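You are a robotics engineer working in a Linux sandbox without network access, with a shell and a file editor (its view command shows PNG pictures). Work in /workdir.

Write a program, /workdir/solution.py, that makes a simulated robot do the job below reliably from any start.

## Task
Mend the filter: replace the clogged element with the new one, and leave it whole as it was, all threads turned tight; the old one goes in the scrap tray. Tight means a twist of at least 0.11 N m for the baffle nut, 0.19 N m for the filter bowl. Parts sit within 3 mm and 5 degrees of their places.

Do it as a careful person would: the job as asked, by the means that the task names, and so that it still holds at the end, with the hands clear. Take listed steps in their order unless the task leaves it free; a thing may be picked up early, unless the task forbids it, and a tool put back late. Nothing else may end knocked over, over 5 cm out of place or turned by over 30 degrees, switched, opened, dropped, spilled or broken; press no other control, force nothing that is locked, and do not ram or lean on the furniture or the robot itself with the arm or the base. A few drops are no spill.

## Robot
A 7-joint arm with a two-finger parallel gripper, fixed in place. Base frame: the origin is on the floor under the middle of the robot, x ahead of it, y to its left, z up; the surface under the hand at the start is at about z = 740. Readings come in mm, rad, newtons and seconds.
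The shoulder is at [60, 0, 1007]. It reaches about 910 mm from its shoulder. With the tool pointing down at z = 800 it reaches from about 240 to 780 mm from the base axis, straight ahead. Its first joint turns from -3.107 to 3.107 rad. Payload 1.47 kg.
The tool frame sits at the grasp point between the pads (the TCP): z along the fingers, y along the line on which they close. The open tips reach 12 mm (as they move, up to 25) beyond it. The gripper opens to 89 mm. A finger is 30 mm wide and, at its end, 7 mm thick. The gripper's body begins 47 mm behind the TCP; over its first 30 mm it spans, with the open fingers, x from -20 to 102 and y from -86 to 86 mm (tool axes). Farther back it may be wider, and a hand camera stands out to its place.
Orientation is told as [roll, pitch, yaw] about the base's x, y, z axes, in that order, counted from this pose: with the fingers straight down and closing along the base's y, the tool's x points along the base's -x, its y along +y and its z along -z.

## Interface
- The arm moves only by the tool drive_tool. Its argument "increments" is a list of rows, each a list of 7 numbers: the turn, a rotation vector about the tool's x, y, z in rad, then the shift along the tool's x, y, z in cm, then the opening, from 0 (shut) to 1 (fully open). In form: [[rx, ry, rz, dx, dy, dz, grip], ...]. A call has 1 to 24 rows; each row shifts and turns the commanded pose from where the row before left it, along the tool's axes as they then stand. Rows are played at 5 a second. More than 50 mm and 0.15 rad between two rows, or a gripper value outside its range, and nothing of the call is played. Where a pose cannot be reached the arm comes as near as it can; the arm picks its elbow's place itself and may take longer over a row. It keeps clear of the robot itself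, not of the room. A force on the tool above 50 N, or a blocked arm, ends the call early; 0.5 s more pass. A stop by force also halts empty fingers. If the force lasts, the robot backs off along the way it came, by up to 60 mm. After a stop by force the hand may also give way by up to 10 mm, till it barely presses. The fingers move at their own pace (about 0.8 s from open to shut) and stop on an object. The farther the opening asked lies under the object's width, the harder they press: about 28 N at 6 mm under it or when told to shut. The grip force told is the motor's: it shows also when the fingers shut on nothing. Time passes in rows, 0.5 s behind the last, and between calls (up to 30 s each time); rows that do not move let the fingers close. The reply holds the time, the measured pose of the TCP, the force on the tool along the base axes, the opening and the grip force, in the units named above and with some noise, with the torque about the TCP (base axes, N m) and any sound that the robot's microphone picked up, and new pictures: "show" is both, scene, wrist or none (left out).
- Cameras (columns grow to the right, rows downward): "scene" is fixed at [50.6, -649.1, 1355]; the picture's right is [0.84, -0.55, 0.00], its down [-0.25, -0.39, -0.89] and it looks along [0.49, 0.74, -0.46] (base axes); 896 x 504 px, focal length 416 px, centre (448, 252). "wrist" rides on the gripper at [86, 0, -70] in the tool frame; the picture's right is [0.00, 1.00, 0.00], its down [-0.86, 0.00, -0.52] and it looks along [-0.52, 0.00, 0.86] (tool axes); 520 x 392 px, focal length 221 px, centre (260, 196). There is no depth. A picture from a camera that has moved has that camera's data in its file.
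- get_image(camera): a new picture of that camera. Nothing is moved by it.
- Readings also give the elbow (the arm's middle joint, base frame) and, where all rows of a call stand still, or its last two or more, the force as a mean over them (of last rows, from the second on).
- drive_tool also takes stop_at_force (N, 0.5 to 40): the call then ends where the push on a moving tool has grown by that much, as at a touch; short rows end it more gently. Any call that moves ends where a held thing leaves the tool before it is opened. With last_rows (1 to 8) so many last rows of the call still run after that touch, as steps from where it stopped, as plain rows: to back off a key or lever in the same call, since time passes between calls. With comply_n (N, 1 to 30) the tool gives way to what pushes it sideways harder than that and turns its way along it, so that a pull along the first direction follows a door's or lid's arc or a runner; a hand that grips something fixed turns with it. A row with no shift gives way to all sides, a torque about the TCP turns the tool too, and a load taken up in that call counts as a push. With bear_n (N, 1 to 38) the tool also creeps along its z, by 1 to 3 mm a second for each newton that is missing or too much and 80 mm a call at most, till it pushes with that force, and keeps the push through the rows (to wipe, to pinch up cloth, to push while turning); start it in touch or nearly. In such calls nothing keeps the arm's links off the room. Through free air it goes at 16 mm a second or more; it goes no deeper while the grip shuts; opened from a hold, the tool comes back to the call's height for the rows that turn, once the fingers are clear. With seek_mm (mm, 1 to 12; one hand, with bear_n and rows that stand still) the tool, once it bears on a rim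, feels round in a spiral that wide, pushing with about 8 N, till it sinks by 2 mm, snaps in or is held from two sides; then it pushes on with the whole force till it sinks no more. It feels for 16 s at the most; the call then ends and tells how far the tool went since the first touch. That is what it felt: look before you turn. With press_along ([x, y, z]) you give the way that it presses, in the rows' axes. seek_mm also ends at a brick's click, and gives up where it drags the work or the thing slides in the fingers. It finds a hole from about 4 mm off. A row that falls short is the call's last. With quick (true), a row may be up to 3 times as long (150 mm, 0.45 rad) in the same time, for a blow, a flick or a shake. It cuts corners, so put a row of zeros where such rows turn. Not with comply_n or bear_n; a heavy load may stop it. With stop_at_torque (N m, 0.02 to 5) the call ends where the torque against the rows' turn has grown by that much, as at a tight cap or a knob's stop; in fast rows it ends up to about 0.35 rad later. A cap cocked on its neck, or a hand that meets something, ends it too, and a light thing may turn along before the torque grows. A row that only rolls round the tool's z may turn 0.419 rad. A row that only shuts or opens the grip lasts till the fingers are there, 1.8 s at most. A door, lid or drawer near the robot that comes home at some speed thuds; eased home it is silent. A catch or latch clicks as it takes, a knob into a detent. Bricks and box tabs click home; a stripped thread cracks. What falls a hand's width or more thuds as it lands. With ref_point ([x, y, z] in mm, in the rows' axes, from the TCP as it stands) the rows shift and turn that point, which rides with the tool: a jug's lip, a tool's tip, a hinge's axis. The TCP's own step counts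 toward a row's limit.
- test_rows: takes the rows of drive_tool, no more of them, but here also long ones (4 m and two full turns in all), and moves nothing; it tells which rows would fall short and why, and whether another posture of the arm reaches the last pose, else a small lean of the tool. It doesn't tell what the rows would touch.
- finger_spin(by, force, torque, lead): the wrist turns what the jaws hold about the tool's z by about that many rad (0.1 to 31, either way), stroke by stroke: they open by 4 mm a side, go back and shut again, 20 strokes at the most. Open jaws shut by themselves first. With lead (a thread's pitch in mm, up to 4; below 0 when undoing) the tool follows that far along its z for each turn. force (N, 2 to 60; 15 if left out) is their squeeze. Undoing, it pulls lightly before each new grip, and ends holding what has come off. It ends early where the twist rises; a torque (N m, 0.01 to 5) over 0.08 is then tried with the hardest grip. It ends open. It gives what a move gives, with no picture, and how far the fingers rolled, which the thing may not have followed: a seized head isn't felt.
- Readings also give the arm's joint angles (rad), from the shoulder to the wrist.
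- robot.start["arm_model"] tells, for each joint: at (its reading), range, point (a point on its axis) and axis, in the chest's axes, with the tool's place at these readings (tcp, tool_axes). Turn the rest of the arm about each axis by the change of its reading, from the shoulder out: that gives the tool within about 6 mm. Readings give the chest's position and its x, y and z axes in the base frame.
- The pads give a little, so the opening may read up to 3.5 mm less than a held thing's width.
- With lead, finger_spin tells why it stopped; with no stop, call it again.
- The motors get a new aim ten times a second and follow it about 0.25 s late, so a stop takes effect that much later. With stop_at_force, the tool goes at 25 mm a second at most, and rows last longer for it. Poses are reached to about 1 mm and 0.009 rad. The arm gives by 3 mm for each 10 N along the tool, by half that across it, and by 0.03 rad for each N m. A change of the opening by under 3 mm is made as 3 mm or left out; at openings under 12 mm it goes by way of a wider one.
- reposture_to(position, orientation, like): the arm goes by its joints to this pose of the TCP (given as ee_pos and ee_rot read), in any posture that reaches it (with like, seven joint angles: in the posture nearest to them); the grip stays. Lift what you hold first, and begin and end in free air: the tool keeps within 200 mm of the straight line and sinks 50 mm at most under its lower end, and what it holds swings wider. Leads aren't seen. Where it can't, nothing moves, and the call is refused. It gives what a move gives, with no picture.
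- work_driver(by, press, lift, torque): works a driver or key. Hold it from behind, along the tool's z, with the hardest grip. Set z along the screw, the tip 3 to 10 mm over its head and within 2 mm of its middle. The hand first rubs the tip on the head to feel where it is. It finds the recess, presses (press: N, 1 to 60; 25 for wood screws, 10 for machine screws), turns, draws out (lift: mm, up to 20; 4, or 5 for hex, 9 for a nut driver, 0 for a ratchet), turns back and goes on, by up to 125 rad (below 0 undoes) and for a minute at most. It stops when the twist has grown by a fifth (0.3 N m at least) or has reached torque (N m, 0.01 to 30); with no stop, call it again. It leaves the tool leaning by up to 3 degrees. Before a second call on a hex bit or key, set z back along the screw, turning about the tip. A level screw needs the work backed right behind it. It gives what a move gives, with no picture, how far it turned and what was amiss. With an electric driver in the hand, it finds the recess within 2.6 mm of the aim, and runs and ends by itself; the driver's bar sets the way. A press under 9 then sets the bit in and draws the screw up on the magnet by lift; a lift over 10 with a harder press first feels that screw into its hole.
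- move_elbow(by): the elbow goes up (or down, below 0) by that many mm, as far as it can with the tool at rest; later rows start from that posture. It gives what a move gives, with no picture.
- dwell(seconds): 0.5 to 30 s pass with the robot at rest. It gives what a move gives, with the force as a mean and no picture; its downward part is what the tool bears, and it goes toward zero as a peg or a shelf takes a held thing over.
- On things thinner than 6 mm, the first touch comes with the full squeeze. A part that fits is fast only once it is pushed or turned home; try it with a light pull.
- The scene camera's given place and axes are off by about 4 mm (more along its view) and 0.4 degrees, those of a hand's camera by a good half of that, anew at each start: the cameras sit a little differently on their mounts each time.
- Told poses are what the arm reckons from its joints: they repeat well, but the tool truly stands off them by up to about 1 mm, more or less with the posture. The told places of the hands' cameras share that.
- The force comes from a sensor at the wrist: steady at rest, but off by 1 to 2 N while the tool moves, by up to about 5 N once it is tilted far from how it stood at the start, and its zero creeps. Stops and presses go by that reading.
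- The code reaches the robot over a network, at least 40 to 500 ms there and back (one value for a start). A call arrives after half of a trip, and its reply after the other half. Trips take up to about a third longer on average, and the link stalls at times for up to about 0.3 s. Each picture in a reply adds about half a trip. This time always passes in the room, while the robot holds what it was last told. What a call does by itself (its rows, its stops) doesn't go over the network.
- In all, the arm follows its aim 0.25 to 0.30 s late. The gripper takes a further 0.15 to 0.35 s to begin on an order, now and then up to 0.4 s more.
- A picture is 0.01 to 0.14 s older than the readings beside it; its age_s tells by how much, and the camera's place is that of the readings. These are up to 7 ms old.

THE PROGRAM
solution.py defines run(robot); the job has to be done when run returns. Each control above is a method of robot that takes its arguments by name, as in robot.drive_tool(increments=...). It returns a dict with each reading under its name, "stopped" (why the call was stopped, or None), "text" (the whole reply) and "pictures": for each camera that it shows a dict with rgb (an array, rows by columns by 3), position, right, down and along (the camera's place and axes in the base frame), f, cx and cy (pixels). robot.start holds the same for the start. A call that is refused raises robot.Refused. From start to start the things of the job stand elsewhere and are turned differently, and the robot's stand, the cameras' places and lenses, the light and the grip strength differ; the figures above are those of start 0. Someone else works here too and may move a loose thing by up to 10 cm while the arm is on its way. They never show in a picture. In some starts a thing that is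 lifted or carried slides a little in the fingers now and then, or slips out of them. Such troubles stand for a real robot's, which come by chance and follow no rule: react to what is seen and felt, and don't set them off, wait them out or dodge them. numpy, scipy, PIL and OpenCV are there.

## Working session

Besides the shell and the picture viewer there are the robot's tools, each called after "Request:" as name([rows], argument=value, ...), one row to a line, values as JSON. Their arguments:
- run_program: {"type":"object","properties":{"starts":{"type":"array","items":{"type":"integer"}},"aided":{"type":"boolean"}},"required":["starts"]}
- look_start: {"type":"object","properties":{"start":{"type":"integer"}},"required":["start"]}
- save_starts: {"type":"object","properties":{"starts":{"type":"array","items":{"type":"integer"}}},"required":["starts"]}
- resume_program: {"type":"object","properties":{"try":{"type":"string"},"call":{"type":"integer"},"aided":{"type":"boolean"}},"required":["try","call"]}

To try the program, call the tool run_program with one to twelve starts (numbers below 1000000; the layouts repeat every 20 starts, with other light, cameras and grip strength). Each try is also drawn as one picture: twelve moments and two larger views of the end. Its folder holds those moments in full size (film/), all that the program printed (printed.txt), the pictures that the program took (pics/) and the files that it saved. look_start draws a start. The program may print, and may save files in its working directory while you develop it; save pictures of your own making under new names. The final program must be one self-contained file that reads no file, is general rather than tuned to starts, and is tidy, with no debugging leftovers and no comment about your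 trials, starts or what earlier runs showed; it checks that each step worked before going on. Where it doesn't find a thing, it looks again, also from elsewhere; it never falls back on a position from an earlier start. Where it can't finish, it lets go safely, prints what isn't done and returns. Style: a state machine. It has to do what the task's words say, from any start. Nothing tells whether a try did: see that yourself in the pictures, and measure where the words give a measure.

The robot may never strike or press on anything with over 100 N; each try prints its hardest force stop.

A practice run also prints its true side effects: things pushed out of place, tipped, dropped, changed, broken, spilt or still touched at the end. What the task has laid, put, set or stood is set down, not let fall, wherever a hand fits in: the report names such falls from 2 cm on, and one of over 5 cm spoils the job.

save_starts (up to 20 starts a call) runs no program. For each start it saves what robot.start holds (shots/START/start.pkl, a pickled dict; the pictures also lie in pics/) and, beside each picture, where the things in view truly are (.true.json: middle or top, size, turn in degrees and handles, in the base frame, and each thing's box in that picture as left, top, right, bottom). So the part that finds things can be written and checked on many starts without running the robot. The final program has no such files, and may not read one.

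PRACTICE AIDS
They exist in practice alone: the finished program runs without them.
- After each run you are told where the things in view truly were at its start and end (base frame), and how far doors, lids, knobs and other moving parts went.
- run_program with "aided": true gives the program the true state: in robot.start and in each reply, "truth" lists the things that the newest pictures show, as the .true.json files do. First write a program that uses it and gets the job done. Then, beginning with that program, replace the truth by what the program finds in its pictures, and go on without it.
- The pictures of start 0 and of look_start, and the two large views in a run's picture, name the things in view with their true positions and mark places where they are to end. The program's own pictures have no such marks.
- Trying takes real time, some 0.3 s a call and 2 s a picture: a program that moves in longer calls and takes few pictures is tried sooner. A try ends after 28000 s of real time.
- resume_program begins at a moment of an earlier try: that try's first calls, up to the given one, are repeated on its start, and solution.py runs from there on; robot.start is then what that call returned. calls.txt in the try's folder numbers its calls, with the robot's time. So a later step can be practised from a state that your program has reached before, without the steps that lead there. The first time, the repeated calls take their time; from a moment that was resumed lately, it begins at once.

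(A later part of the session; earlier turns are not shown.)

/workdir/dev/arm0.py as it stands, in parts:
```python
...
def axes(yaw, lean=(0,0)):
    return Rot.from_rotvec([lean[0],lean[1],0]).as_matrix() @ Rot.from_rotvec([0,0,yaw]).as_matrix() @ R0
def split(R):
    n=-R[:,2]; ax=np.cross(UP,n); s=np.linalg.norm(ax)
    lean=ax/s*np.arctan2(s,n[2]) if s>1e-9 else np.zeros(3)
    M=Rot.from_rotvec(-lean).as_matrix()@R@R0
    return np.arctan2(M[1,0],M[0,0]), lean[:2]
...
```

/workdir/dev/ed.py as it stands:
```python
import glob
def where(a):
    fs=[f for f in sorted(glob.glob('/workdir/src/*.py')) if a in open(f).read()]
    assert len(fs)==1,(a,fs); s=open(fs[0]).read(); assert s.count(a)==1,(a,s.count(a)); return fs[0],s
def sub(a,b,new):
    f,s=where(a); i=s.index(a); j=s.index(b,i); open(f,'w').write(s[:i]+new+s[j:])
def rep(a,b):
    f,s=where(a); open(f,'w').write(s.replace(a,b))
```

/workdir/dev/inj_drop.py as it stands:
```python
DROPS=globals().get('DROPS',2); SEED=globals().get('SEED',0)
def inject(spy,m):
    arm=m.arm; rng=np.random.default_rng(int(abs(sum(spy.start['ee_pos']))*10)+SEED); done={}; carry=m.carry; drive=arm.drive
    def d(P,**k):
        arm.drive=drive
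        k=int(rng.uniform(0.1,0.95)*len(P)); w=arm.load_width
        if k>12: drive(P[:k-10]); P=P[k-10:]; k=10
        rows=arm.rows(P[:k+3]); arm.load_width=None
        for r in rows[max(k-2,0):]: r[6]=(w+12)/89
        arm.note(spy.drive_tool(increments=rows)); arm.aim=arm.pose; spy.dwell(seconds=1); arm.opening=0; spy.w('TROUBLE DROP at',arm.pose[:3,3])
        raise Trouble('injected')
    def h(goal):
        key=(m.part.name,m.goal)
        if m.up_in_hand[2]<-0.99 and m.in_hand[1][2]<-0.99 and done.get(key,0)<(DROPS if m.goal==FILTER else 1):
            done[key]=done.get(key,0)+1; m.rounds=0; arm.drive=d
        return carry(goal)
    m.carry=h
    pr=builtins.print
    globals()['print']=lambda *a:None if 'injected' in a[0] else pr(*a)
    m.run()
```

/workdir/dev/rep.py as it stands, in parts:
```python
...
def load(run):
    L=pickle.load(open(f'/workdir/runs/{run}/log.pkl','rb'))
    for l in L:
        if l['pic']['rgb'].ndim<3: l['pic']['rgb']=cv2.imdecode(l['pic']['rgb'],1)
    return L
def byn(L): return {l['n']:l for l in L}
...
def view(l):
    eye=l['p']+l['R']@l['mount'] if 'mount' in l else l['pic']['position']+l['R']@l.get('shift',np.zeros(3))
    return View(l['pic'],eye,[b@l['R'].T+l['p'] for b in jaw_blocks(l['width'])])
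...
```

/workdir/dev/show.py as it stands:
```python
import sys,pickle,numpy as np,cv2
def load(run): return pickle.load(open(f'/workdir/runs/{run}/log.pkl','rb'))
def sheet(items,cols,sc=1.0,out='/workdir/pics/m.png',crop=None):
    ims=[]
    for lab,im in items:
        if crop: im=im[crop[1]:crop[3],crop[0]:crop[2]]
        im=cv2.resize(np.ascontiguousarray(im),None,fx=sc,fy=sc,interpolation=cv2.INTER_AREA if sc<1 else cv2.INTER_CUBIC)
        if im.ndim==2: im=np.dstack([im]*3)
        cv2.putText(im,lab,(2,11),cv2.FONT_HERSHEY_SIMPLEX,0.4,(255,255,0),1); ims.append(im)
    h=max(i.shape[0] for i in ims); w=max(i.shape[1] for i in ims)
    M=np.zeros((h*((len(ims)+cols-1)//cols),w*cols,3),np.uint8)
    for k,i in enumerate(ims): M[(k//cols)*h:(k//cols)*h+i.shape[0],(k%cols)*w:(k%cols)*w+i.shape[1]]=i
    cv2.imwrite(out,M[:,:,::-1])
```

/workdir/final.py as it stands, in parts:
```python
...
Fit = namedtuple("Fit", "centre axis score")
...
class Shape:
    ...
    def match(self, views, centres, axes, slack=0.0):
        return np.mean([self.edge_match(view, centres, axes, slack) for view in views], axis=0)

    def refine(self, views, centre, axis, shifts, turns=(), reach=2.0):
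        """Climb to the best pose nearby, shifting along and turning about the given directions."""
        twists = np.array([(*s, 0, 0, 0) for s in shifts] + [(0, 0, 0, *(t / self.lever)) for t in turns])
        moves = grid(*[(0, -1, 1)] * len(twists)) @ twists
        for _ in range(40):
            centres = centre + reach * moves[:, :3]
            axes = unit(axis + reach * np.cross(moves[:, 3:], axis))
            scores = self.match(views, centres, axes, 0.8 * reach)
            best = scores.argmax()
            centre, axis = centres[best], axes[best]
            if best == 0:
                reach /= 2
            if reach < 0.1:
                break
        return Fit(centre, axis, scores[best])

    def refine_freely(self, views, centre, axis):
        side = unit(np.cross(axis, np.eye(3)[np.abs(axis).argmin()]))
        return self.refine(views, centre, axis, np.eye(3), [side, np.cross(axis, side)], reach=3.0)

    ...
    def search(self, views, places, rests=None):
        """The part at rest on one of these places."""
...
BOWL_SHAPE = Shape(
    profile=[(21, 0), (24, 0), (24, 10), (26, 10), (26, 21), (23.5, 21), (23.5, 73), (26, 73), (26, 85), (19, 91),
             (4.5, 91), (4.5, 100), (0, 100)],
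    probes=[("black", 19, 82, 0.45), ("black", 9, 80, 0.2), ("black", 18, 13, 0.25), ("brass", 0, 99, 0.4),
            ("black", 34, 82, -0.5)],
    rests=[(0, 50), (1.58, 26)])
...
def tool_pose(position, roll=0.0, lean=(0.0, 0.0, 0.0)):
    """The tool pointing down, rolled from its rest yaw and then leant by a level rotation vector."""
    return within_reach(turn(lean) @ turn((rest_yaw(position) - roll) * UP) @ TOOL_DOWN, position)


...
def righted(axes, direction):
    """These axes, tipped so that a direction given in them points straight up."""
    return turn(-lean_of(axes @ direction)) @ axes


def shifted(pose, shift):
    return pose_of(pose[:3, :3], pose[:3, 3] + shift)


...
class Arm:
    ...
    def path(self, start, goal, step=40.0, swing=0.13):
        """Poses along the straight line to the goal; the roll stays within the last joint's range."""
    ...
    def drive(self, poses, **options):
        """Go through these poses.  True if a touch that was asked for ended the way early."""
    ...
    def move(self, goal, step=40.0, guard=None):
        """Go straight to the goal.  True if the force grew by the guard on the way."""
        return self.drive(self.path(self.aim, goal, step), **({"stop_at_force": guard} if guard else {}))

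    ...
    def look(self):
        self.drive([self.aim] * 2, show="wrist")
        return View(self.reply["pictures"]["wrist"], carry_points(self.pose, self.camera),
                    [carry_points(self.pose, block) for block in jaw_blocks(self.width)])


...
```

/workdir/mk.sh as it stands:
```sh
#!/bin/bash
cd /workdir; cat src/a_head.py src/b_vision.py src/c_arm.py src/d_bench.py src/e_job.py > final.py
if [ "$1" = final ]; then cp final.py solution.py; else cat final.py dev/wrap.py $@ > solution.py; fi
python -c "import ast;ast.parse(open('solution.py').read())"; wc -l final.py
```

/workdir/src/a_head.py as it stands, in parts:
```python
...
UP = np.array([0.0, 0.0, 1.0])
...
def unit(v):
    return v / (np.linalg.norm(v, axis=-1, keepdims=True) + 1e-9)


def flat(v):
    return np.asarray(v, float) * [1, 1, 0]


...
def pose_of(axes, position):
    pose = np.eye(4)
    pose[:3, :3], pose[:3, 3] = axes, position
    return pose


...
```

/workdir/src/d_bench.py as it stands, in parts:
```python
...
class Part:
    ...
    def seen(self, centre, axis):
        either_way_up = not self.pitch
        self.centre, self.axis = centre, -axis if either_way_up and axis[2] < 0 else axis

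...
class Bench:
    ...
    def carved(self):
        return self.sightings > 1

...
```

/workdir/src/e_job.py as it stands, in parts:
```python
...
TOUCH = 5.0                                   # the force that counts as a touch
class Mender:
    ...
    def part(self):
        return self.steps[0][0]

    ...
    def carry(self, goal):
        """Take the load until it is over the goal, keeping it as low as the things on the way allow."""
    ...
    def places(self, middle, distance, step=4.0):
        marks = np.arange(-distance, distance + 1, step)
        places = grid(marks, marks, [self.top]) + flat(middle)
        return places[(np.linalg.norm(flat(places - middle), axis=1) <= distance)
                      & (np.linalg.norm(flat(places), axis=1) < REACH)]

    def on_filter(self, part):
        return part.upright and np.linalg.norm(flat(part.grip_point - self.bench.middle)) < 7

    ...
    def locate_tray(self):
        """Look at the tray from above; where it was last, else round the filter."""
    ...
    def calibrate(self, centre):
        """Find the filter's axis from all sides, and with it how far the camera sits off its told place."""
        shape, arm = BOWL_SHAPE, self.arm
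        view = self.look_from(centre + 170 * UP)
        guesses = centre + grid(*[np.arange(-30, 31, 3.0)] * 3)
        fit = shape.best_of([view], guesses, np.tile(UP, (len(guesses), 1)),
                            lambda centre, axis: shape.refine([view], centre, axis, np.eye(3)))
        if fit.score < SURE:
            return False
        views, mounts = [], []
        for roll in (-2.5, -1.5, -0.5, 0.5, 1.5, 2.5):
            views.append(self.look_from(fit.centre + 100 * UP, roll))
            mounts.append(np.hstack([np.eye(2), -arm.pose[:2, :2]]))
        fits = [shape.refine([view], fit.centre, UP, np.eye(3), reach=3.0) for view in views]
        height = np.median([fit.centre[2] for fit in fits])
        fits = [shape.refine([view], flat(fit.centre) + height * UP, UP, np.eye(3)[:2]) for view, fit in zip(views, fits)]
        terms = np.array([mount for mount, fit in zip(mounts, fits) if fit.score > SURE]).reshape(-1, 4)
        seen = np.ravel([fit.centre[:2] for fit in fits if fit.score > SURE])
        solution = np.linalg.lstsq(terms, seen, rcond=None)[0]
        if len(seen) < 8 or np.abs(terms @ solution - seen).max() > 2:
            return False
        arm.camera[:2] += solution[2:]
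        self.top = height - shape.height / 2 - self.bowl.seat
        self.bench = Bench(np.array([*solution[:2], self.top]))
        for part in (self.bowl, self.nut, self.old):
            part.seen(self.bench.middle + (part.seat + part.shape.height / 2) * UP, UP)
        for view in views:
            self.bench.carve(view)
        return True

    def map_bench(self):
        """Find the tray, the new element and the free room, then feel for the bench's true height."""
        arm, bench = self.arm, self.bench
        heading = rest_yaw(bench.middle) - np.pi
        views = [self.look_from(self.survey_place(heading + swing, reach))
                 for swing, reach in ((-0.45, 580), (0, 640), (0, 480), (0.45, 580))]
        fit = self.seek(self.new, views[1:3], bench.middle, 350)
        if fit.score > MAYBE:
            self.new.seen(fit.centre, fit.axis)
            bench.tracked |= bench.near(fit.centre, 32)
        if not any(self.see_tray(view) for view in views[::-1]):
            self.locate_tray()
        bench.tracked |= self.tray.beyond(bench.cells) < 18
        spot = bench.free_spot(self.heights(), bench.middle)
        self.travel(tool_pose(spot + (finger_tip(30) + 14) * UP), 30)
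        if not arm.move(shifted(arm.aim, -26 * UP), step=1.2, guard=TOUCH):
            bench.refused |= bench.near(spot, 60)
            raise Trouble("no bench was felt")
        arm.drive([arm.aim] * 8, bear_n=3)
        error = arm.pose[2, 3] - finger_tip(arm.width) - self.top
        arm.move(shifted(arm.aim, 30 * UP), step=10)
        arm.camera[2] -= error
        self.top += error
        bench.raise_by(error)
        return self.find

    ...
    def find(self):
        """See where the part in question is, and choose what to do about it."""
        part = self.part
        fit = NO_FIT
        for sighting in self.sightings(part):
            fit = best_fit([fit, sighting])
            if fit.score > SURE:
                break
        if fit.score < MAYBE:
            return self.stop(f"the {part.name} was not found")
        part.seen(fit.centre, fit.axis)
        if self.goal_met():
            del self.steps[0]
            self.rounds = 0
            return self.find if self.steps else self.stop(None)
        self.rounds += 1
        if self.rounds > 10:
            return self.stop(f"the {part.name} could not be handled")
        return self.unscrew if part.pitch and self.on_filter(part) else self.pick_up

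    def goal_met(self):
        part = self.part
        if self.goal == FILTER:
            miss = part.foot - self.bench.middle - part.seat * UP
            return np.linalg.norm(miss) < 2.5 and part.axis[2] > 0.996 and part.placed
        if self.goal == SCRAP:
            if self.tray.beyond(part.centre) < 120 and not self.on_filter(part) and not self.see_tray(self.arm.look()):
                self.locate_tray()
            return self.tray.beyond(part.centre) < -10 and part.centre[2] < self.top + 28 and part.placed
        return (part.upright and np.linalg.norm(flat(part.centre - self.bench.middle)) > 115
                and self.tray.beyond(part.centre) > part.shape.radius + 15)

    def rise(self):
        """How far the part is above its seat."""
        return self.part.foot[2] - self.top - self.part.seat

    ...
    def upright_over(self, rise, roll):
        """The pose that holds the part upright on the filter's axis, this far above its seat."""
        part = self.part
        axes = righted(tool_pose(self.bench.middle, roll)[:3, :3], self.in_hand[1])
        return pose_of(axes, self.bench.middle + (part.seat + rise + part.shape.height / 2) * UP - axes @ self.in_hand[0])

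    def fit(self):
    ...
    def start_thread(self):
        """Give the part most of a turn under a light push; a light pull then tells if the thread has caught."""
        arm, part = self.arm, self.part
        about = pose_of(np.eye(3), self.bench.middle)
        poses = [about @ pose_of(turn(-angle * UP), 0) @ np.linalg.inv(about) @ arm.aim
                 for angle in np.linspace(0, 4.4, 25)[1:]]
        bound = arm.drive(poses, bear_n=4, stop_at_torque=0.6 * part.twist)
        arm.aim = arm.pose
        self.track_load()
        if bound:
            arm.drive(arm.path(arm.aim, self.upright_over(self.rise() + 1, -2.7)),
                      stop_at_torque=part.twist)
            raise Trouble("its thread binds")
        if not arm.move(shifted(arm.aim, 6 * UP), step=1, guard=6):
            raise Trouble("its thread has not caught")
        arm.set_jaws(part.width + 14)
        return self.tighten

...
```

```bash
cd /workdir/dev; cat > t1.py <<'E'
from rep import *
L=byn(load('030_start105'))
vs=[view(L[219]),view(L[221])]
S=BOWL_SHAPE
rng=np.random.default_rng(0)
for k in range(12):
    g=np.array([600.3,250.2,838])+rng.normal(size=3)*0.5
    f=S.refine_freely(vs,g,UP); print(np.round(f.score,2),end=' ')
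    if f.score>0.8: print(f,S.match(vs,f.centre[None],f.axis[None],0.1))
c=np.array([600,252.4,837.1]);a=unit(np.array([0,-.06,1]))
print([S.match(vs,c[None],a[None],s) for s in (2.4,1.2,.6,.1)], [v.focal/((c-v.eye)@v.axes[2]) for v in vs])
E
python t1.py
```

```text
0.46 0.46 1.02 Fit(centre=array([600.95, 250.67, 837.65]), axis=array([-0.06,  0.  ,  1.  ]), score=np.float64(1.0193856938097023)) [0.25]
0.46 1.03 Fit(centre=array([602.14, 250.09, 837.38]), axis=array([-0.06,  0.  ,  1.  ]), score=np.float64(1.034874277121353)) [0.3]
0.46 0.46 0.46 1.02 Fit(centre=array([600.75, 250.25, 837.63]), axis=array([0., 0., 1.]), score=np.float64(1.0178583809761435)) [0.36]
0.46 0.46 0.46 [array([0.72]), array([0.49]), array([0.3]), array([0.3])] [np.float64(1.0733211862545435), np.float64(1.072952556695934)]
```

```bash
cd /workdir/dev; cat > e1.py <<'E'
from ed import *
sub("        for _ in range(40):\n            centres = centre + reach","        return Fit(centre, axis, scores[best])",
'''        while reach > 0.1:
            for _ in range(14):
                centres = centre + reach * moves[:, :3]
                axes = unit(axis + reach * np.cross(moves[:, 3:], axis))
                scores = self.match(views, centres, axes, 0.8 * reach)
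                best = scores.argmax()
                centre, axis = centres[best], axes[best]
                if best == 0:
                    break
            reach /= 2
''')
E
python e1.py; cd ..; ./mk.sh; cd dev; python t1.py; awk 'length>120{print FILENAME": "FNR": "$0}' ../src/*.py; python -m pyflakes ../final.py 2>&1 | head
```

```text
1304 final.py
0.46 0.46 0.46 0.46 0.46 0.46 0.46 0.46 0.46 0.46 0.46 0.46 [array([0.72]), array([0.49]), array([0.3]), array([0.3])] [np.float64(1.0733211862545435), np.float64(1.072952556695934)]
../src/b_vision.py: 241:         edges = [self.match(views, centres[some], axes[some], slack) for some in np.split(keep, range(250, len(keep), 250))]
../src/d_bench.py: 58:     """Grips across a fallen part by a leaning hand that can then stand it up, or lay it on its side if it is inverted."""
../src/d_bench.py: 149:         _, regions = cv2.connectedComponents(cv2.morphologyEx(np.uint8(self.carved[0]), cv2.MORPH_OPEN, np.ones((5, 5))))
../src/e_job.py: 245:             fit = BOWL_SHAPE.search([arm.look()], self.places(position, 330) + self.bowl.seat * UP, BOWL_SHAPE.rests[:1])
../src/e_job.py: 265:         fits = [shape.refine([view], flat(fit.centre) + height * UP, UP, np.eye(3)[:2]) for view, fit in zip(views, fits)]
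../src/e_job.py: 448:         if not arm.move(shifted(pose, 12 * UP), step=5, guard=TOUCH) and not arm.move(shifted(pose, -9 * UP), 1.5, TOUCH):
../src/e_job.py: 510:         return pose_of(axes, self.bench.middle + (part.seat + rise + part.shape.height / 2) * UP - axes @ self.in_hand[0])
python3.13: No module named pyflakes
```

```bash
cd /workdir/dev; cat > e1.py <<'E'
from ed import *
rep('''        edges = [self.match(views, centres[some], axes[some], slack) for some in np.split(keep, range(250, len(keep), 250))]
''','''        batches = np.split(keep, range(250, len(keep), 250))
        edges = [self.match(views, centres[batch], axes[batch], slack) for batch in batches]
''')
rep('"""Grips across a fallen part by a leaning hand that can then stand it up, or lay it on its side if it is inverted."""',
    '"""Grips across a fallen part by a leaning hand that can then stand it up or, if inverted, lay it on its side."""')
rep('''        _, regions = cv2.connectedComponents(cv2.morphologyEx(np.uint8(self.carved[0]), cv2.MORPH_OPEN, np.ones((5, 5))))
''','''        patches = cv2.morphologyEx(np.uint8(self.carved[0]), cv2.MORPH_OPEN, np.ones((5, 5)))
        _, regions = cv2.connectedComponents(patches)
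''')
rep('''            fit = BOWL_SHAPE.search([arm.look()], self.places(position, 330) + self.bowl.seat * UP, BOWL_SHAPE.rests[:1])
''','''            seats = self.places(position, 330) + self.bowl.seat * UP
            fit = BOWL_SHAPE.search([arm.look()], seats, BOWL_SHAPE.rests[:1])
''')
rep('''        fits = [shape.refine([view], flat(fit.centre) + height * UP, UP, np.eye(3)[:2]) for view, fit in zip(views, fits)]
''','''        fits = [shape.refine([view], flat(fit.centre) + height * UP, UP, np.eye(3)[:2])
                for view, fit in zip(views, fits)]
''')
rep('''        if not arm.move(shifted(pose, 12 * UP), step=5, guard=TOUCH) and not arm.move(shifted(pose, -9 * UP), 1.5, TOUCH):
''','''        if not (arm.move(shifted(pose, 12 * UP), step=5, guard=TOUCH)
                or arm.move(shifted(pose, -9 * UP), step=1.5, guard=TOUCH)):
''')
rep('''        part = self.part
        axes = righted(tool_pose(self.bench.middle, roll)[:3, :3], self.in_hand[1])
        return pose_of(axes, self.bench.middle + (part.seat + rise + part.shape.height / 2) * UP - axes @ self.in_hand[0])
''','''        axes = righted(tool_pose(self.bench.middle, roll)[:3, :3], self.in_hand[1])
        return pose_of(axes, self.seated(self.part) + rise * UP - axes @ self.in_hand[0])
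''')
rep('''    def on_filter(self, part):
''','''    def seated(self, part):
        """Where the part's centre is when it is in place."""
        return self.bench.middle + (part.seat + part.shape.height / 2) * UP

    def on_filter(self, part):
''')
rep('''            part.seen(self.bench.middle + (part.seat + part.shape.height / 2) * UP, UP)
        for view''','''            part.seen(self.seated(part), UP)
        for view''')
rep('''        part.seen(self.bench.middle + (part.seat + part.shape.height / 2) * UP, UP)
        return self.find''','''        part.seen(self.seated(part), UP)
        return self.find''')
rep('''            miss = part.foot - self.bench.middle - part.seat * UP
            return np.linalg.norm(miss) < 2.5 and part.axis[2] > 0.996 and part.placed
''','''            return np.linalg.norm(part.centre - self.seated(part)) < 2.5 and part.axis[2] > 0.996 and part.placed
''')
rep('''                self.locate_tray()
            if np.linalg.norm(self.tray.centre - tray.centre) < 15:
                self.carry(pose)
''','''                self.locate_tray()
                self.carry(pose)
            if np.linalg.norm(self.tray.centre - tray.centre) < 15:
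''')
rep('''            arm.drive(arm.path(arm.aim, self.upright_over(self.rise() + 1, -2.7)),
                      stop_at_torque=part.twist)
''','''            arm.drive(arm.path(arm.aim, self.upright_over(self.rise() + 1, -2.7)), stop_at_torque=part.twist)
''')
E
python e1.py; cd ..; ./mk.sh dev/inj_drop.py;  awk 'length>120{print FILENAME": "FNR": "$0}' src/*.py; cp -r src src_v2
```

```text
1310 final.py
```

Request:
run_program(starts=[112,113,114,115], aided=true)

```text
start 112: the program ran to its end; ended at 1688 s after 532 calls; force stops 0; side effects: none; picture: runs/031_start112/film.png
truly, at the start (base frame, mm): new element middle [626.0, 86.0, 759.0], turned 58.0 degrees; baffle nut middle [550.0, 150.0, 846.0], turned -90.0 degrees; filter bowl middle [550.0, 150.0, 838.0], turned -90.0 degrees; clogged element middle [550.0, 150.0, 819.0], turned -90.0 degrees; scrap top [545.0, 350.0, 744.0], turned -90.0 degrees; gripper finger middle [550.0, -198.0, 770.0], turned -90.0 degrees; arm plate middle [530.0, -320.0, 780.0], turned -87.0 degrees; knurled nut middle [625.0, -195.0, 755.0], turned -90.0 degrees; servo drive middle [625.0, -320.0, 764.0], turned -92.0 degrees; rack jaw middle [695.0, -455.0, 759.0], turned -94.0 degrees
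truly, at the end (base frame, mm): new element middle [550.0, 150.0, 819.0], turned 92.0 degrees; baffle nut middle [550.0, 150.0, 846.0], turned -177.0 degrees; filter bowl middle [550.0, 150.0, 838.0], turned 86.0 degrees; clogged element middle [543.0, 353.0, 763.0], turned -131.0 degrees; scrap top [545.0, 352.0, 744.0], turned -90.0 degrees; scrap tray middle [545.0, 352.0, 755.0], turned -90.0 degrees; leaflet middle [796.0, 286.0, 873.0], turned -90.0 degrees
clogged element: something is in the way
clogged element: the fingers met something
clogged element: the fingers met something
clogged element: the fingers met something
clogged element: something is in the way
The filter is mended and tight, and the clogged element is in the scrap tray.

start 113: the program ran to its end; ended at 1726 s after 468 calls; force stops 0; side effects: none; picture: runs/031_start113/film.png
truly, at the start (base frame, mm): new element middle [503.0, 67.0, 759.0], turned -158.0 degrees; baffle nut middle [600.0, 250.0, 846.0], turned -90.0 degrees; filter bowl middle [600.0, 250.0, 838.0], turned -90.0 degrees; clogged element middle [600.0, 250.0, 819.0], turned -90.0 degrees; scrap top [595.0, 450.0, 744.0], turned -90.0 degrees; gripper finger middle [600.0, -98.0, 770.0], turned -90.0 degrees; knurled nut middle [675.0, -95.0, 755.0], turned -90.0 degrees; arm plate middle [580.0, -220.0, 780.0], turned -87.0 degrees
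truly, at the end (base frame, mm): new element middle [600.0, 250.0, 819.0], turned 94.0 degrees; baffle nut middle [600.0, 250.0, 846.0], turned 154.0 degrees; filter bowl middle [600.0, 250.0, 838.0], turned 158.0 degrees; clogged element middle [594.0, 451.0, 763.0], turned 166.0 degrees; scrap top [595.0, 450.0, 744.0], turned -90.0 degrees; scrap tray middle [595.0, 450.0, 755.0], turned -90.0 degrees
new element: it is no longer where it was
The filter is mended and tight, and the clogged element is in the scrap tray.

start 114: the program ran to its end; ended at 864 s after 240 calls; force stops 0; side effects: af element on the floor; picture: runs/031_start114/film.png
truly, at the start (base frame, mm): new element middle [475.0, 364.0, 759.0], turned 11.0 degrees; baffle nut middle [550.0, 300.0, 846.0], turned -90.0 degrees; filter bowl middle [550.0, 300.0, 838.0], turned -90.0 degrees; clogged element middle [550.0, 300.0, 819.0], turned -90.0 degrees; scrap top [545.0, 500.0, 744.0], turned -90.0 degrees; gripper finger middle [550.0, -48.0, 770.0], turned -90.0 degrees
truly, at the end (base frame, mm): baffle nut middle [428.0, 182.0, 748.0], turned -144.0 degrees; filter bowl middle [579.0, 146.0, 790.0], turned -121.0 degrees; clogged element middle [545.0, 502.0, 758.0], turned 90.0 degrees; scrap top [545.0, 500.0, 744.0], turned -90.0 degrees; scrap tray middle [545.0, 500.0, 755.0], turned -90.0 degrees; leaflet middle [881.0, 400.0, 873.0], turned -79.0 degrees
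Stopped, as the new element was not found. Not done: new element fitted; baffle nut fitted; filter bowl fitted; clogged element put in the scrap tray.

start 115: the program ran to its end; ended at 1554 s after 444 calls; force stops 0; side effects: none; picture: runs/031_start115/film.png
truly, at the start (base frame, mm): new element middle [449.0, -15.0, 759.0], turned -55.0 degrees; baffle nut middle [550.0, 200.0, 846.0], turned -90.0 degrees; filter bowl middle [550.0, 200.0, 838.0], turned -90.0 degrees; clogged element middle [550.0, 200.0, 819.0], turned -90.0 degrees; scrap top [545.0, 400.0, 744.0], turned -90.0 degrees; gripper finger middle [550.0, -148.0, 770.0], turned -90.0 degrees; knurled nut middle [625.0, -145.0, 755.0], turned -90.0 degrees; arm plate middle [530.0, -270.0, 780.0], turned -87.0 degrees
truly, at the end (base frame, mm): new element middle [550.0, 200.0, 819.0], turned -150.0 degrees; baffle nut middle [550.0, 200.0, 846.0], turned -148.0 degrees; filter bowl middle [550.0, 200.0, 838.0], turned -139.0 degrees; clogged element middle [544.0, 401.0, 763.0], turned 18.0 degrees; scrap top [545.0, 400.0, 744.0], turned -90.0 degrees; scrap tray middle [545.0, 400.0, 755.0], turned -90.0 degrees
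baffle nut: it is no longer where it was
The filter is mended and tight, and the clogged element is in the scrap tray.
```

```bash
cd /workdir; python dev/sm.py 031_start112 031_start114 | cut -c1-420
```

```text
===== 031_start112
 | survey CAL True [550.2 155.5 838. ] [549.9 150.4 746.9] [-4.8 -0.9 -0.3] err [-0.1 0.4 6.9] tilt 0 | map_bench .60 MAP top 740.3 shift [-4.8 -0.9  6.3] tray [544.8
find:filter@81 .39 .38 .38 C.38(550,150,838) err [-0.2 0.4 0.2] | unscrew S-12.235 S-3.142"off" | lift | sd !!DROP at [550.8  -4.6 858.8] 
find:filter@208 .47 .35 .41 C.41(551,18,790) err [0.3 0.4 0.3]
find:baffle@220 .75 .80 .67 C.67(550,150,847) err [-0.2 0.4 1.1] | unscrew S-15.882 S-15.359 S-9.425"off" | lift | sd !!DROP at [471.1 206.7 806.7] 
find:baffle@454 .76 .64 .68 C.68(487,210,749)[0.0, 0.0, -1.0] err [-0.1 0.1 0.8] tilt 180 | pu G0/o55.0 | lift | sd
find:baffle@490 .36 .54 .42 C.42(426,240,755)[-0.36, 0.87, -0.33] err [-0.2 0.8 0.2] tilt 109 | pu G0/o55.0 | lift | sd
find:baffle@535 .82 .96 .88 C.88(428,236,749) err [-0.3 0.5 0.8]
find:clogged@549 .42 .13 .31 .43 C.43(550,150,820) err [0. 0.5 0.7] | pu G0/o47 | lift | bin !!DROP at [547.6 228.5 840.4] 
find:clogged@595 .75 .57 .65 C.65(474,322,759) err [-0.4 0.1 0.3] | pu G0/o47 !!something is in the way R
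find:clogged@619 .62 .55 .58 C.58(473,323,759) err [-0.8 0.6 0.3] | pu G0/o47 !!the fingers met something R
find:clogged@645 .65 .53 .60 C.6(473,322,759) err [-0.8 0.4 0.3] | pu G0/o47 !!the fingers met something R
find:clogged@670 .66 .57 .61 C.61(473,322,759) err [-0.7 0.2 0.3] | pu G0/o47 !!the fingers met something R
find:clogged@698 .60 .58 .58 C.58(473,322,759) err [-0.9 0.2 0.3] | pu G0/o47 !!something is in the way R
find:clogged@724 .61 .59 .60 C.6(473,322,759) err [-0.7 0.5 0.3] | pu G0/o47 | lift | bin
find:clogged@759 .58 .58 .37 C.59(543,354,764)[0.0, 0.01, 1.0] err [-0. 1. 0.8]
find:new@773 .64 .69 .65 C.65(625,87,759) err [-0.7 0.8 0.3] | pu G0/o47 | lift | fit !!DROP at [611.   98.4 904.2] 
find:new@809 .50 .51 .48 C.48(646,132,754)[0.41, 0.91, 0.0] err [-0.3 1.4 0.3] tilt 90 | pu G10.0/o37.0 | lift | sd
find:new@862 .40 .40 .39 C.39(659,-71,754)[-0.1, 1.0, 0.0] err [-0.8 0.8 0.3] tilt 90 | pu G0/o47.0 | lift | sd
find:new@903 .67 .68 .67 C.67(660,-68,759) err [-0.3 0.3 0.3] | pu G0/o47 | lift | fit !!DROP at [602.   46.7 799.9] 
find:new@944 .69 .70 .65 C.65(612,42,759) err [-0.5 0.2 0.3] | pu G0/o47 | lift | fit L23.3 f59.8 err [-0.5 -0.5 0.1] L23.3 f-0.3 err [-0. 0.3 0. ]
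find:new@987 .66 .63 .57 C.57(550,151,820) err [0.4 1. 0.7]
find:baffle@997 .84 .91 .82 C.82(428,235,749) err [-0.3 0.3 0.8] | pu G0/o45 | lift | fit !!DROP at [474.1 202.  824. ] 
find:baffle@1036 .83 .86 .84 C.84(466,208,749) err [-0.5 0.7 0.8] | pu G0/o45 | lift | fit !!DROP at [550.1 150.5 890.1] 
find:baffle@1073 .51 .48 .48 C.48(469,254,755)[-0.67, -0.66, -0.34] err [0.1 0.9 0.2] tilt 110 | pu G0/o55.0 | lift | sd
find:baffle@1112 .93 .94 .91 C.91(425,254,749) err [0.2 0.5 0.8] | pu G0/o45 | lift | fit L21.7 f23.3 err [ 0.5 -0.3 1.1] L21.7 f6.6 err [0. 0.1 1.4] | start_thread | tighten S16.93 S15.533 S0.716"twist"
find:baffle@1329 .66 .73 .60 C.6(550,150,847) err [-0.1 0.3 0.9]
find:filter@1338 .40 .40 .39 C.39(551,18,790) err [0.1 0.3 0.3] | pu G0/o70 | lift | fit !!DROP at [550.7  93.4 928.9] 
find:filter@1382 .19 .20 .00 .23 .21 C.32(536,58,768)[-0.07, -0.99, -0.14] err [-1.1 0.8 -1.6] tilt 98 | pu G0/o71.0 | lift | sd
find:filter@1444 .39 .42 .40 C.4(540,-14,790) err [0.1 0.5 0.3] | pu G0/o70 | lift | fit !!DROP at [545.5  89.4 909.4] 
find:filter@1487 .60 .39 .47 C.47(481,4,766)[-0.67, -0.74, -0.01] err [0.2 1.1 0.3] tilt 91 | pu G0/o71.0 | lift | sd
find:filter@1534 .40 .43 .41 C.41(525,-4,790) err [0.4 1. 0.3] | pu G0/o70 | lift | fit L33.6 f81.5 err [ 1. -0.7 0.8] L33.6 f4.6 err [ 0.7 -0. 0.9] | start_thread | tighten S7.889"twist"
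find:filter@1654 .40 .42 .40 C.4(550,150,838) err [-0.2 0.4 -0.4]
find:clogged@1664 .60 .62 .33 C.6(543,354,764)[0.0, 0.02, 1.0] err [0.3 0.8 1.2]
END t=1688 cpu 121
===== 031_start114
 | survey CAL True [550.5 301.8 838. ] [550.2 300. 735.9] [-0.5 -1.1 -0.8] err [ 0.2 -0. -4.1] tilt 0 | map_bench .62 MAP top 740.3 shift [-0.5 -1.1 -5.3] tray [544.5
find:filter@71 .40 .41 .40 C.4(550,300,838) err [ 0.1 -0. 0.3] | unscrew S-12.758 S-5.934 S-4.363"off" | lift | sd !!DROP at [550.2 240.7 949.9] 
find:filter@257 .29 .12 .18 .30 .27 C.35(553,306,842)[0.04, 0.13, 0.99] err [ 1.3 2. -0.7] tilt 12 | pu G0/o70 | lift | sd
find:filter@319 .55 .56 .55 C.55(580,146,790) err [ 1.2 -0.5 0.3]
find:baffle@327 .72 .75 .68 C.68(550,300,847) err [ 0.2 -0. 1.1] | unscrew S-15.9 S-12.566 S-9.425"off" | lift | sd !!DROP at [479.5 248.9 817.8] 
find:baffle@550 .63 .69 .48 C.88(488,255,752)[-0.26, 0.02, 0.97] err [ 0.1 -0.3 0.4] tilt 14 | pu G15.0/o55.0 | lift | sd
find:baffle@590 .95 1.10 1.01 C1.01(428,182,749) err [-0.3 -0.2 0.8]
find:clogged@604 .50 .59 .51 C.51(550,300,820) err [0.4 0.1 0.6] | pu G0/o47 | lift | bin !!DROP at [548.4 427.8 825.7] 
find:clogged@642 .53 .48 .50 C.5(548,416,754)[0.05, -1.0, 0.0] err [0.2 0.1 0.3] tilt 90 | pu G10.0/o47.0 | lift | bin
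find:clogged@679 .38 .68 .43 C.53(546,502,758)[-1.0, -0.01, -0.01] err [ 0.6 -0.4 -0.3] tilt 90
find:new@692 .73 .72 .71 C.71(475,364,759) err [ 0.1 -0.5 0.3] | pu G0/o47 | lift | fit !!DROP at [495.1 345.1 852.2] 
find:new@725 .17 .18 CNone C~0.07 .14 .05 .18 .18 -0.01 .15 .04 .18 C~0.0 C~0.14
END t=864 cpu 62
```

View /workdir/runs/031_start114/film.png

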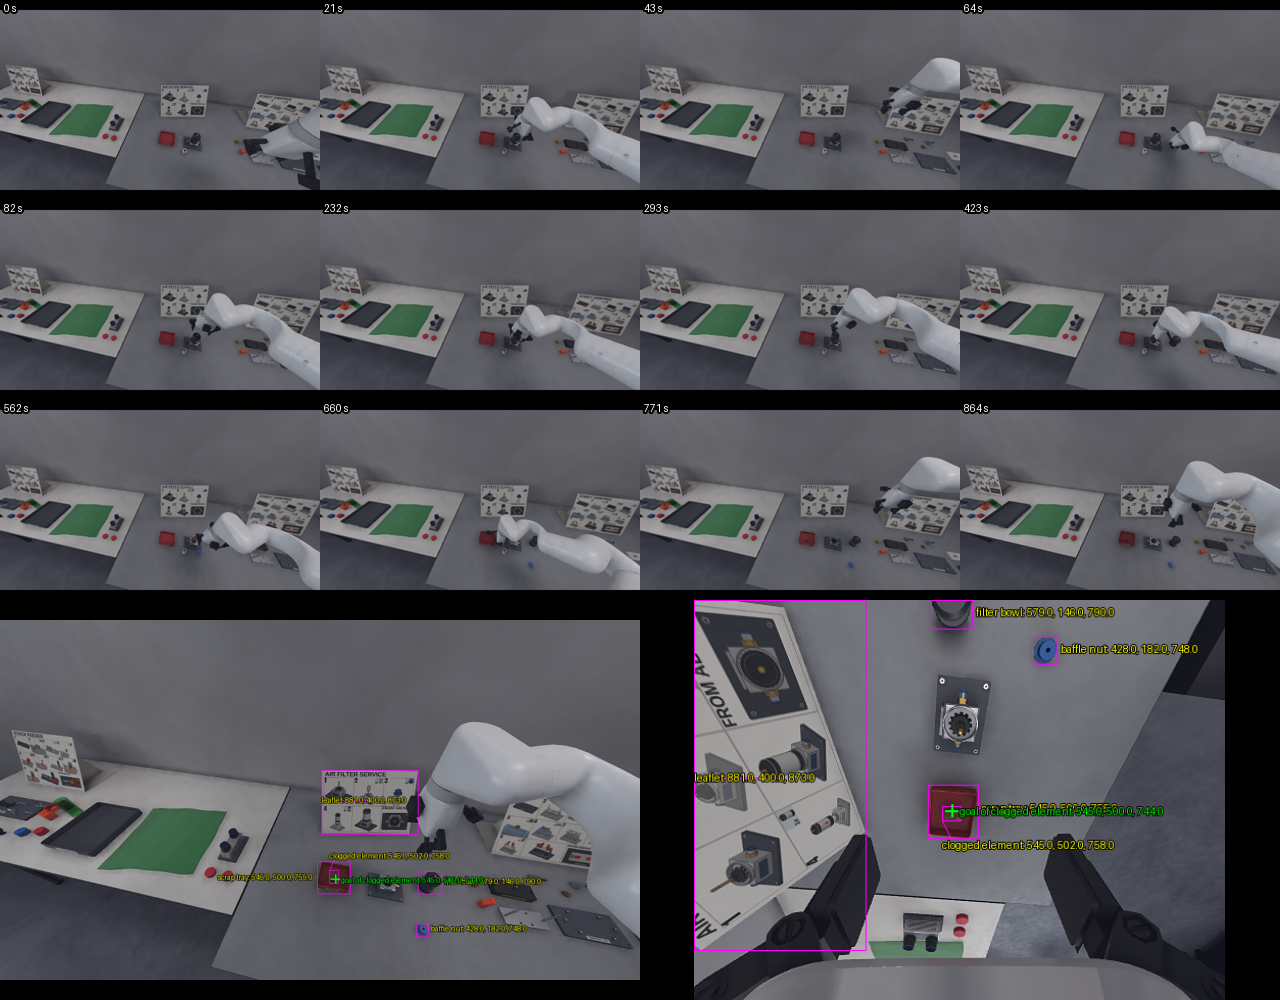

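```bash
cd /workdir; ./mk.sh
```

```text
1310 final.py
```

Request:
run_program(starts=[116,117,118,119,120,121,122,123,124,125,126,127], aided=true)

```text
start 116: the program ran to its end; ended at 893 s after 216 calls; force stops 0; side effects: none; picture: runs/032_start116/film.png
truly, at the start (base frame, mm): new element middle [521.0, 320.0, 759.0], turned 154.0 degrees; baffle nut middle [650.0, 250.0, 846.0], turned -90.0 degrees; filter bowl middle [650.0, 250.0, 838.0], turned -90.0 degrees; clogged element middle [650.0, 250.0, 819.0], turned -90.0 degrees; scrap top [645.0, 450.0, 744.0], turned -90.0 degrees
truly, at the end (base frame, mm): new element middle [650.0, 250.0, 819.0], turned 143.0 degrees; baffle nut middle [650.0, 250.0, 846.0], turned 165.0 degrees; filter bowl middle [650.0, 250.0, 838.0], turned -177.0 degrees; clogged element middle [647.0, 450.0, 763.0], turned -107.0 degrees; scrap top [645.0, 450.0, 744.0], turned -90.0 degrees; scrap tray middle [645.0, 450.0, 755.0], turned -90.0 degrees; leaflet middle [871.0, 300.0, 873.0], turned -73.0 degrees
The filter is mended and tight, and the clogged element is in the scrap tray.

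start 117: the program ran to its end; ended at 964 s after 216 calls; force stops 0; side effects: none; picture: runs/032_start117/film.png
truly, at the start (base frame, mm): new element middle [382.0, 197.0, 759.0], turned -19.0 degrees; baffle nut middle [550.0, 250.0, 846.0], turned -90.0 degrees; filter bowl middle [550.0, 250.0, 838.0], turned -90.0 degrees; clogged element middle [550.0, 250.0, 819.0], turned -90.0 degrees; scrap top [545.0, 450.0, 744.0], turned -90.0 degrees; gripper finger middle [550.0, -98.0, 770.0], turned -90.0 degrees
truly, at the end (base frame, mm): new element middle [550.0, 250.0, 819.0], turned -23.0 degrees; baffle nut middle [550.0, 250.0, 846.0], turned -12.0 degrees; filter bowl middle [550.0, 250.0, 838.0], turned -170.0 degrees; clogged element middle [546.0, 449.0, 763.0], turned -117.0 degrees; scrap top [545.0, 450.0, 744.0], turned -90.0 degrees; scrap tray middle [545.0, 450.0, 755.0], turned -90.0 degrees
The filter is mended and tight, and the clogged element is in the scrap tray.

start 118: the program ran to its end; ended at 945 s after 204 calls; force stops 0; side effects: none; picture: runs/032_start118/film.png
truly, at the start (base frame, mm): new element middle [506.0, 114.0, 759.0], turned 126.0 degrees; baffle nut middle [600.0, 250.0, 846.0], turned -90.0 degrees; filter bowl middle [600.0, 250.0, 838.0], turned -90.0 degrees; clogged element middle [600.0, 250.0, 819.0], turned -90.0 degrees; scrap top [595.0, 450.0, 744.0], turned -90.0 degrees; gripper finger middle [600.0, -98.0, 770.0], turned -90.0 degrees; knurled nut middle [675.0, -95.0, 755.0], turned -90.0 degrees
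truly, at the end (base frame, mm): new element middle [600.0, 250.0, 819.0], turned 122.0 degrees; baffle nut middle [600.0, 250.0, 846.0], turned 167.0 degrees; filter bowl middle [600.0, 250.0, 838.0], turned -167.0 degrees; clogged element middle [597.0, 451.0, 763.0], turned -114.0 degrees; scrap top [595.0, 450.0, 744.0], turned -90.0 degrees; scrap tray middle [595.0, 450.0, 755.0], turned -90.0 degrees; leaflet middle [929.0, 318.0, 873.0], turned -98.0 degrees
The filter is mended and tight, and the clogged element is in the scrap tray.

start 119: the program ran to its end; ended at 942 s after 223 calls; force stops 0; side effects: none; picture: runs/032_start119/film.png
truly, at the start (base frame, mm): new element middle [515.0, 89.0, 759.0], turned -104.0 degrees; baffle nut middle [600.0, 300.0, 846.0], turned -90.0 degrees; filter bowl middle [600.0, 300.0, 838.0], turned -90.0 degrees; clogged element middle [600.0, 300.0, 819.0], turned -90.0 degrees; scrap top [595.0, 500.0, 744.0], turned -90.0 degrees; gripper finger middle [600.0, -48.0, 770.0], turned -90.0 degrees; knurled nut middle [675.0, -45.0, 755.0], turned -90.0 degrees
truly, at the end (base frame, mm): new element middle [600.0, 301.0, 819.0], turned -72.0 degrees; baffle nut middle [600.0, 300.0, 846.0], turned 177.0 degrees; filter bowl middle [600.0, 300.0, 838.0], turned -179.0 degrees; clogged element middle [593.0, 501.0, 763.0], turned -133.0 degrees; scrap top [595.0, 500.0, 744.0], turned -90.0 degrees; scrap tray middle [595.0, 500.0, 755.0], turned -90.0 degrees; leaflet middle [805.0, 388.0, 873.0], turned -83.0 degrees
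The filter is mended and tight, and the clogged element is in the scrap tray.

start 120: the program ran to its end; ended at 1003 s after 232 calls; force stops 0; side effects: none; picture: runs/032_start120/film.png
truly, at the start (base frame, mm): new element middle [407.0, 313.0, 759.0], turned 60.0 degrees; baffle nut middle [550.0, 250.0, 846.0], turned -90.0 degrees; filter bowl middle [550.0, 250.0, 838.0], turned -90.0 degrees; clogged element middle [550.0, 250.0, 819.0], turned -90.0 degrees; scrap top [545.0, 450.0, 744.0], turned -90.0 degrees; gripper finger middle [550.0, -98.0, 770.0], turned -90.0 degrees; knurled nut middle [625.0, -95.0, 755.0], turned -90.0 degrees; arm plate middle [530.0, -220.0, 780.0], turned -87.0 degrees; servo drive middle [625.0, -220.0, 764.0], turned -92.0 degrees
truly, at the end (base frame, mm): new element middle [550.0, 250.0, 819.0], turned 44.0 degrees; baffle nut middle [550.0, 250.0, 846.0], turned -17.0 degrees; filter bowl middle [550.0, 250.0, 838.0], turned -5.0 degrees; clogged element middle [545.0, 451.0, 763.0], turned -117.0 degrees; scrap top [545.0, 450.0, 744.0], turned -90.0 degrees; scrap tray middle [545.0, 450.0, 755.0], turned -90.0 degrees; leaflet middle [838.0, 240.0, 873.0], turned -97.0 degrees
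filter bowl: it does not go on
The filter is mended and tight, and the clogged element is in the scrap tray.

start 121: the program ran to its end; ended at 865 s after 209 calls; force stops 0; side effects: none; picture: runs/032_start121/film.png
truly, at the start (base frame, mm): new element middle [400.0, 171.0, 759.0], turned 117.0 degrees; filter bowl middle [550.0, 200.0, 838.0], turned -90.0 degrees; clogged element middle [550.0, 200.0, 819.0], turned -90.0 degrees; scrap top [545.0, 400.0, 744.0], turned -90.0 degrees
truly, at the end (base frame, mm): new element middle [550.0, 200.0, 819.0], turned 113.0 degrees; baffle nut middle [550.0, 200.0, 846.0], turned -2.0 degrees; filter bowl middle [550.0, 200.0, 838.0], turned -171.0 degrees; clogged element middle [547.0, 403.0, 763.0], turned -112.0 degrees; scrap top [545.0, 400.0, 744.0], turned -90.0 degrees; scrap tray middle [545.0, 400.0, 755.0], turned -90.0 degrees
The filter is mended and tight, and the clogged element is in the scrap tray.

start 122: the program ran to its end; ended at 947 s after 211 calls; force stops 0; side effects: none; picture: runs/032_start122/film.png
truly, at the start (base frame, mm): new element middle [719.0, 26.0, 759.0], turned -151.0 degrees; baffle nut middle [650.0, -50.0, 846.0], turned -90.0 degrees; filter bowl middle [650.0, -50.0, 838.0], turned -90.0 degrees; clogged element middle [650.0, -50.0, 819.0], turned -90.0 degrees; scrap top [645.0, 150.0, 744.0], turned -90.0 degrees
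truly, at the end (base frame, mm): new element middle [650.0, -50.0, 819.0], turned -159.0 degrees; baffle nut middle [650.0, -50.0, 846.0], turned 173.0 degrees; filter bowl middle [650.0, -50.0, 838.0], turned -167.0 degrees; clogged element middle [645.0, 151.0, 763.0], turned -85.0 degrees; scrap top [645.0, 150.0, 744.0], turned -90.0 degrees; scrap tray middle [645.0, 150.0, 755.0], turned -90.0 degrees; leaflet middle [887.0, 74.0, 873.0], turned -85.0 degrees
The filter is mended and tight, and the clogged element is in the scrap tray.

start 123: the program ran to its end; ended at 943 s after 223 calls; force stops 0; side effects: none; picture: runs/032_start123/film.png
truly, at the start (base frame, mm): new element middle [485.0, 250.0, 759.0], turned 96.0 degrees; baffle nut middle [424.0, 495.0, 846.0], turned -45.0 degrees; filter bowl middle [424.0, 495.0, 838.0], turned -45.0 degrees; clogged element middle [424.0, 495.0, 819.0], turned -45.0 degrees; scrap top [279.0, 633.0, 744.0], turned -45.0 degrees; gripper finger middle [670.0, 249.0, 770.0], turned -45.0 degrees
truly, at the end (base frame, mm): new element middle [424.0, 495.0, 819.0], turned 128.0 degrees; baffle nut middle [424.0, 495.0, 846.0], turned -159.0 degrees; filter bowl middle [424.0, 495.0, 838.0], turned -124.0 degrees; clogged element middle [285.0, 634.0, 763.0], turned -114.0 degrees; scrap top [279.0, 633.0, 744.0], turned -45.0 degrees; scrap tray middle [279.0, 633.0, 755.0], turned -45.0 degrees; leaflet middle [553.0, 630.0, 873.0], turned -38.0 degrees
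new element: it is no longer where it was
The filter is mended and tight, and the clogged element is in the scrap tray.

start 124: the program ran to its end; ended at 978 s after 208 calls; force stops 0; side effects: none; picture: runs/032_start124/film.png
truly, at the start (base frame, mm): new element middle [671.0, 61.0, 759.0], turned 142.0 degrees; baffle nut middle [600.0, 200.0, 846.0], turned -90.0 degrees; filter bowl middle [600.0, 200.0, 838.0], turned -90.0 degrees; clogged element middle [600.0, 200.0, 819.0], turned -90.0 degrees; scrap top [595.0, 400.0, 744.0], turned -90.0 degrees; gripper finger middle [600.0, -148.0, 770.0], turned -90.0 degrees; knurled nut middle [675.0, -145.0, 755.0], turned -90.0 degrees
truly, at the end (base frame, mm): new element middle [600.0, 200.0, 819.0], turned 156.0 degrees; baffle nut middle [600.0, 200.0, 846.0], turned -8.0 degrees; filter bowl middle [600.0, 200.0, 838.0], turned 174.0 degrees; clogged element middle [597.0, 399.0, 763.0], turned -109.0 degrees; scrap top [595.0, 400.0, 744.0], turned -90.0 degrees; scrap tray middle [595.0, 400.0, 755.0], turned -90.0 degrees
The filter is mended and tight, and the clogged element is in the scrap tray.

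start 125: the program ran to its end; ended at 927 s after 208 calls; force stops 0; side effects: none; picture: runs/032_start125/film.png
truly, at the start (base frame, mm): new element middle [525.0, 111.0, 759.0], turned -129.0 degrees; baffle nut middle [600.0, 250.0, 846.0], turned -90.0 degrees; filter bowl middle [600.0, 250.0, 838.0], turned -90.0 degrees; clogged element middle [600.0, 250.0, 819.0], turned -90.0 degrees; scrap top [595.0, 450.0, 744.0], turned -90.0 degrees; scrap tray middle [595.0, 450.0, 755.0], turned -90.0 degrees
truly, at the end (base frame, mm): new element middle [600.0, 250.0, 819.0], turned -132.0 degrees; baffle nut middle [600.0, 250.0, 846.0], turned -177.0 degrees; filter bowl middle [600.0, 250.0, 838.0], turned -167.0 degrees; clogged element middle [598.0, 450.0, 763.0], turned -114.0 degrees; scrap top [595.0, 450.0, 744.0], turned -90.0 degrees; scrap tray middle [595.0, 450.0, 755.0], turned -90.0 degrees; leaflet middle [876.0, 235.0, 873.0], turned -87.0 degrees
The filter is mended and tight, and the clogged element is in the scrap tray.

start 126: the program ran to its end; ended at 896 s after 206 calls; force stops 0; side effects: none; picture: runs/032_start126/film.png
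truly, at the start (base frame, mm): new element middle [450.0, 220.0, 759.0], turned -110.0 degrees; baffle nut middle [550.0, 250.0, 846.0], turned -90.0 degrees; filter bowl middle [550.0, 250.0, 838.0], turned -90.0 degrees; clogged element middle [550.0, 250.0, 819.0], turned -90.0 degrees; scrap top [545.0, 450.0, 744.0], turned -90.0 degrees; gripper finger middle [550.0, -98.0, 770.0], turned -90.0 degrees; knurled nut middle [625.0, -95.0, 755.0], turned -90.0 degrees; arm plate middle [530.0, -220.0, 780.0], turned -87.0 degrees; servo drive middle [625.0, -220.0, 764.0], turned -92.0 degrees; leaflet middle [822.0, 128.0, 873.0], turned -111.0 degrees
truly, at the end (base frame, mm): new element middle [550.0, 250.0, 819.0], turned -128.0 degrees; baffle nut middle [550.0, 250.0, 846.0], turned -11.0 degrees; filter bowl middle [550.0, 250.0, 838.0], turned -172.0 degrees; clogged element middle [544.0, 450.0, 763.0], turned -116.0 degrees; scrap top [545.0, 450.0, 744.0], turned -90.0 degrees; scrap tray middle [545.0, 450.0, 755.0], turned -90.0 degrees
The filter is mended and tight, and the clogged element is in the scrap tray.

start 127: the program ran to its end; ended at 925 s after 214 calls; force stops 0; side effects: none; picture: runs/032_start127/film.png
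truly, at the start (base frame, mm): new element middle [494.0, 327.0, 759.0], turned 119.0 degrees; baffle nut middle [650.0, 250.0, 846.0], turned -90.0 degrees; filter bowl middle [650.0, 250.0, 838.0], turned -90.0 degrees; clogged element middle [650.0, 250.0, 819.0], turned -90.0 degrees; scrap top [645.0, 450.0, 744.0], turned -90.0 degrees; gripper finger middle [650.0, -98.0, 770.0], turned -90.0 degrees; arm plate middle [630.0, -220.0, 780.0], turned -87.0 degrees; knurled nut middle [725.0, -95.0, 755.0], turned -90.0 degrees
truly, at the end (base frame, mm): new element middle [649.0, 250.0, 819.0], turned -10.0 degrees; baffle nut middle [650.0, 250.0, 846.0], turned 176.0 degrees; filter bowl middle [650.0, 250.0, 838.0], turned 180.0 degrees; clogged element middle [646.0, 452.0, 763.0], turned -105.0 degrees; scrap top [645.0, 450.0, 744.0], turned -90.0 degrees; scrap tray middle [645.0, 450.0, 755.0], turned -90.0 degrees
new element: it is no longer where it was
The filter is mended and tight, and the clogged element is in the scrap tray.
```

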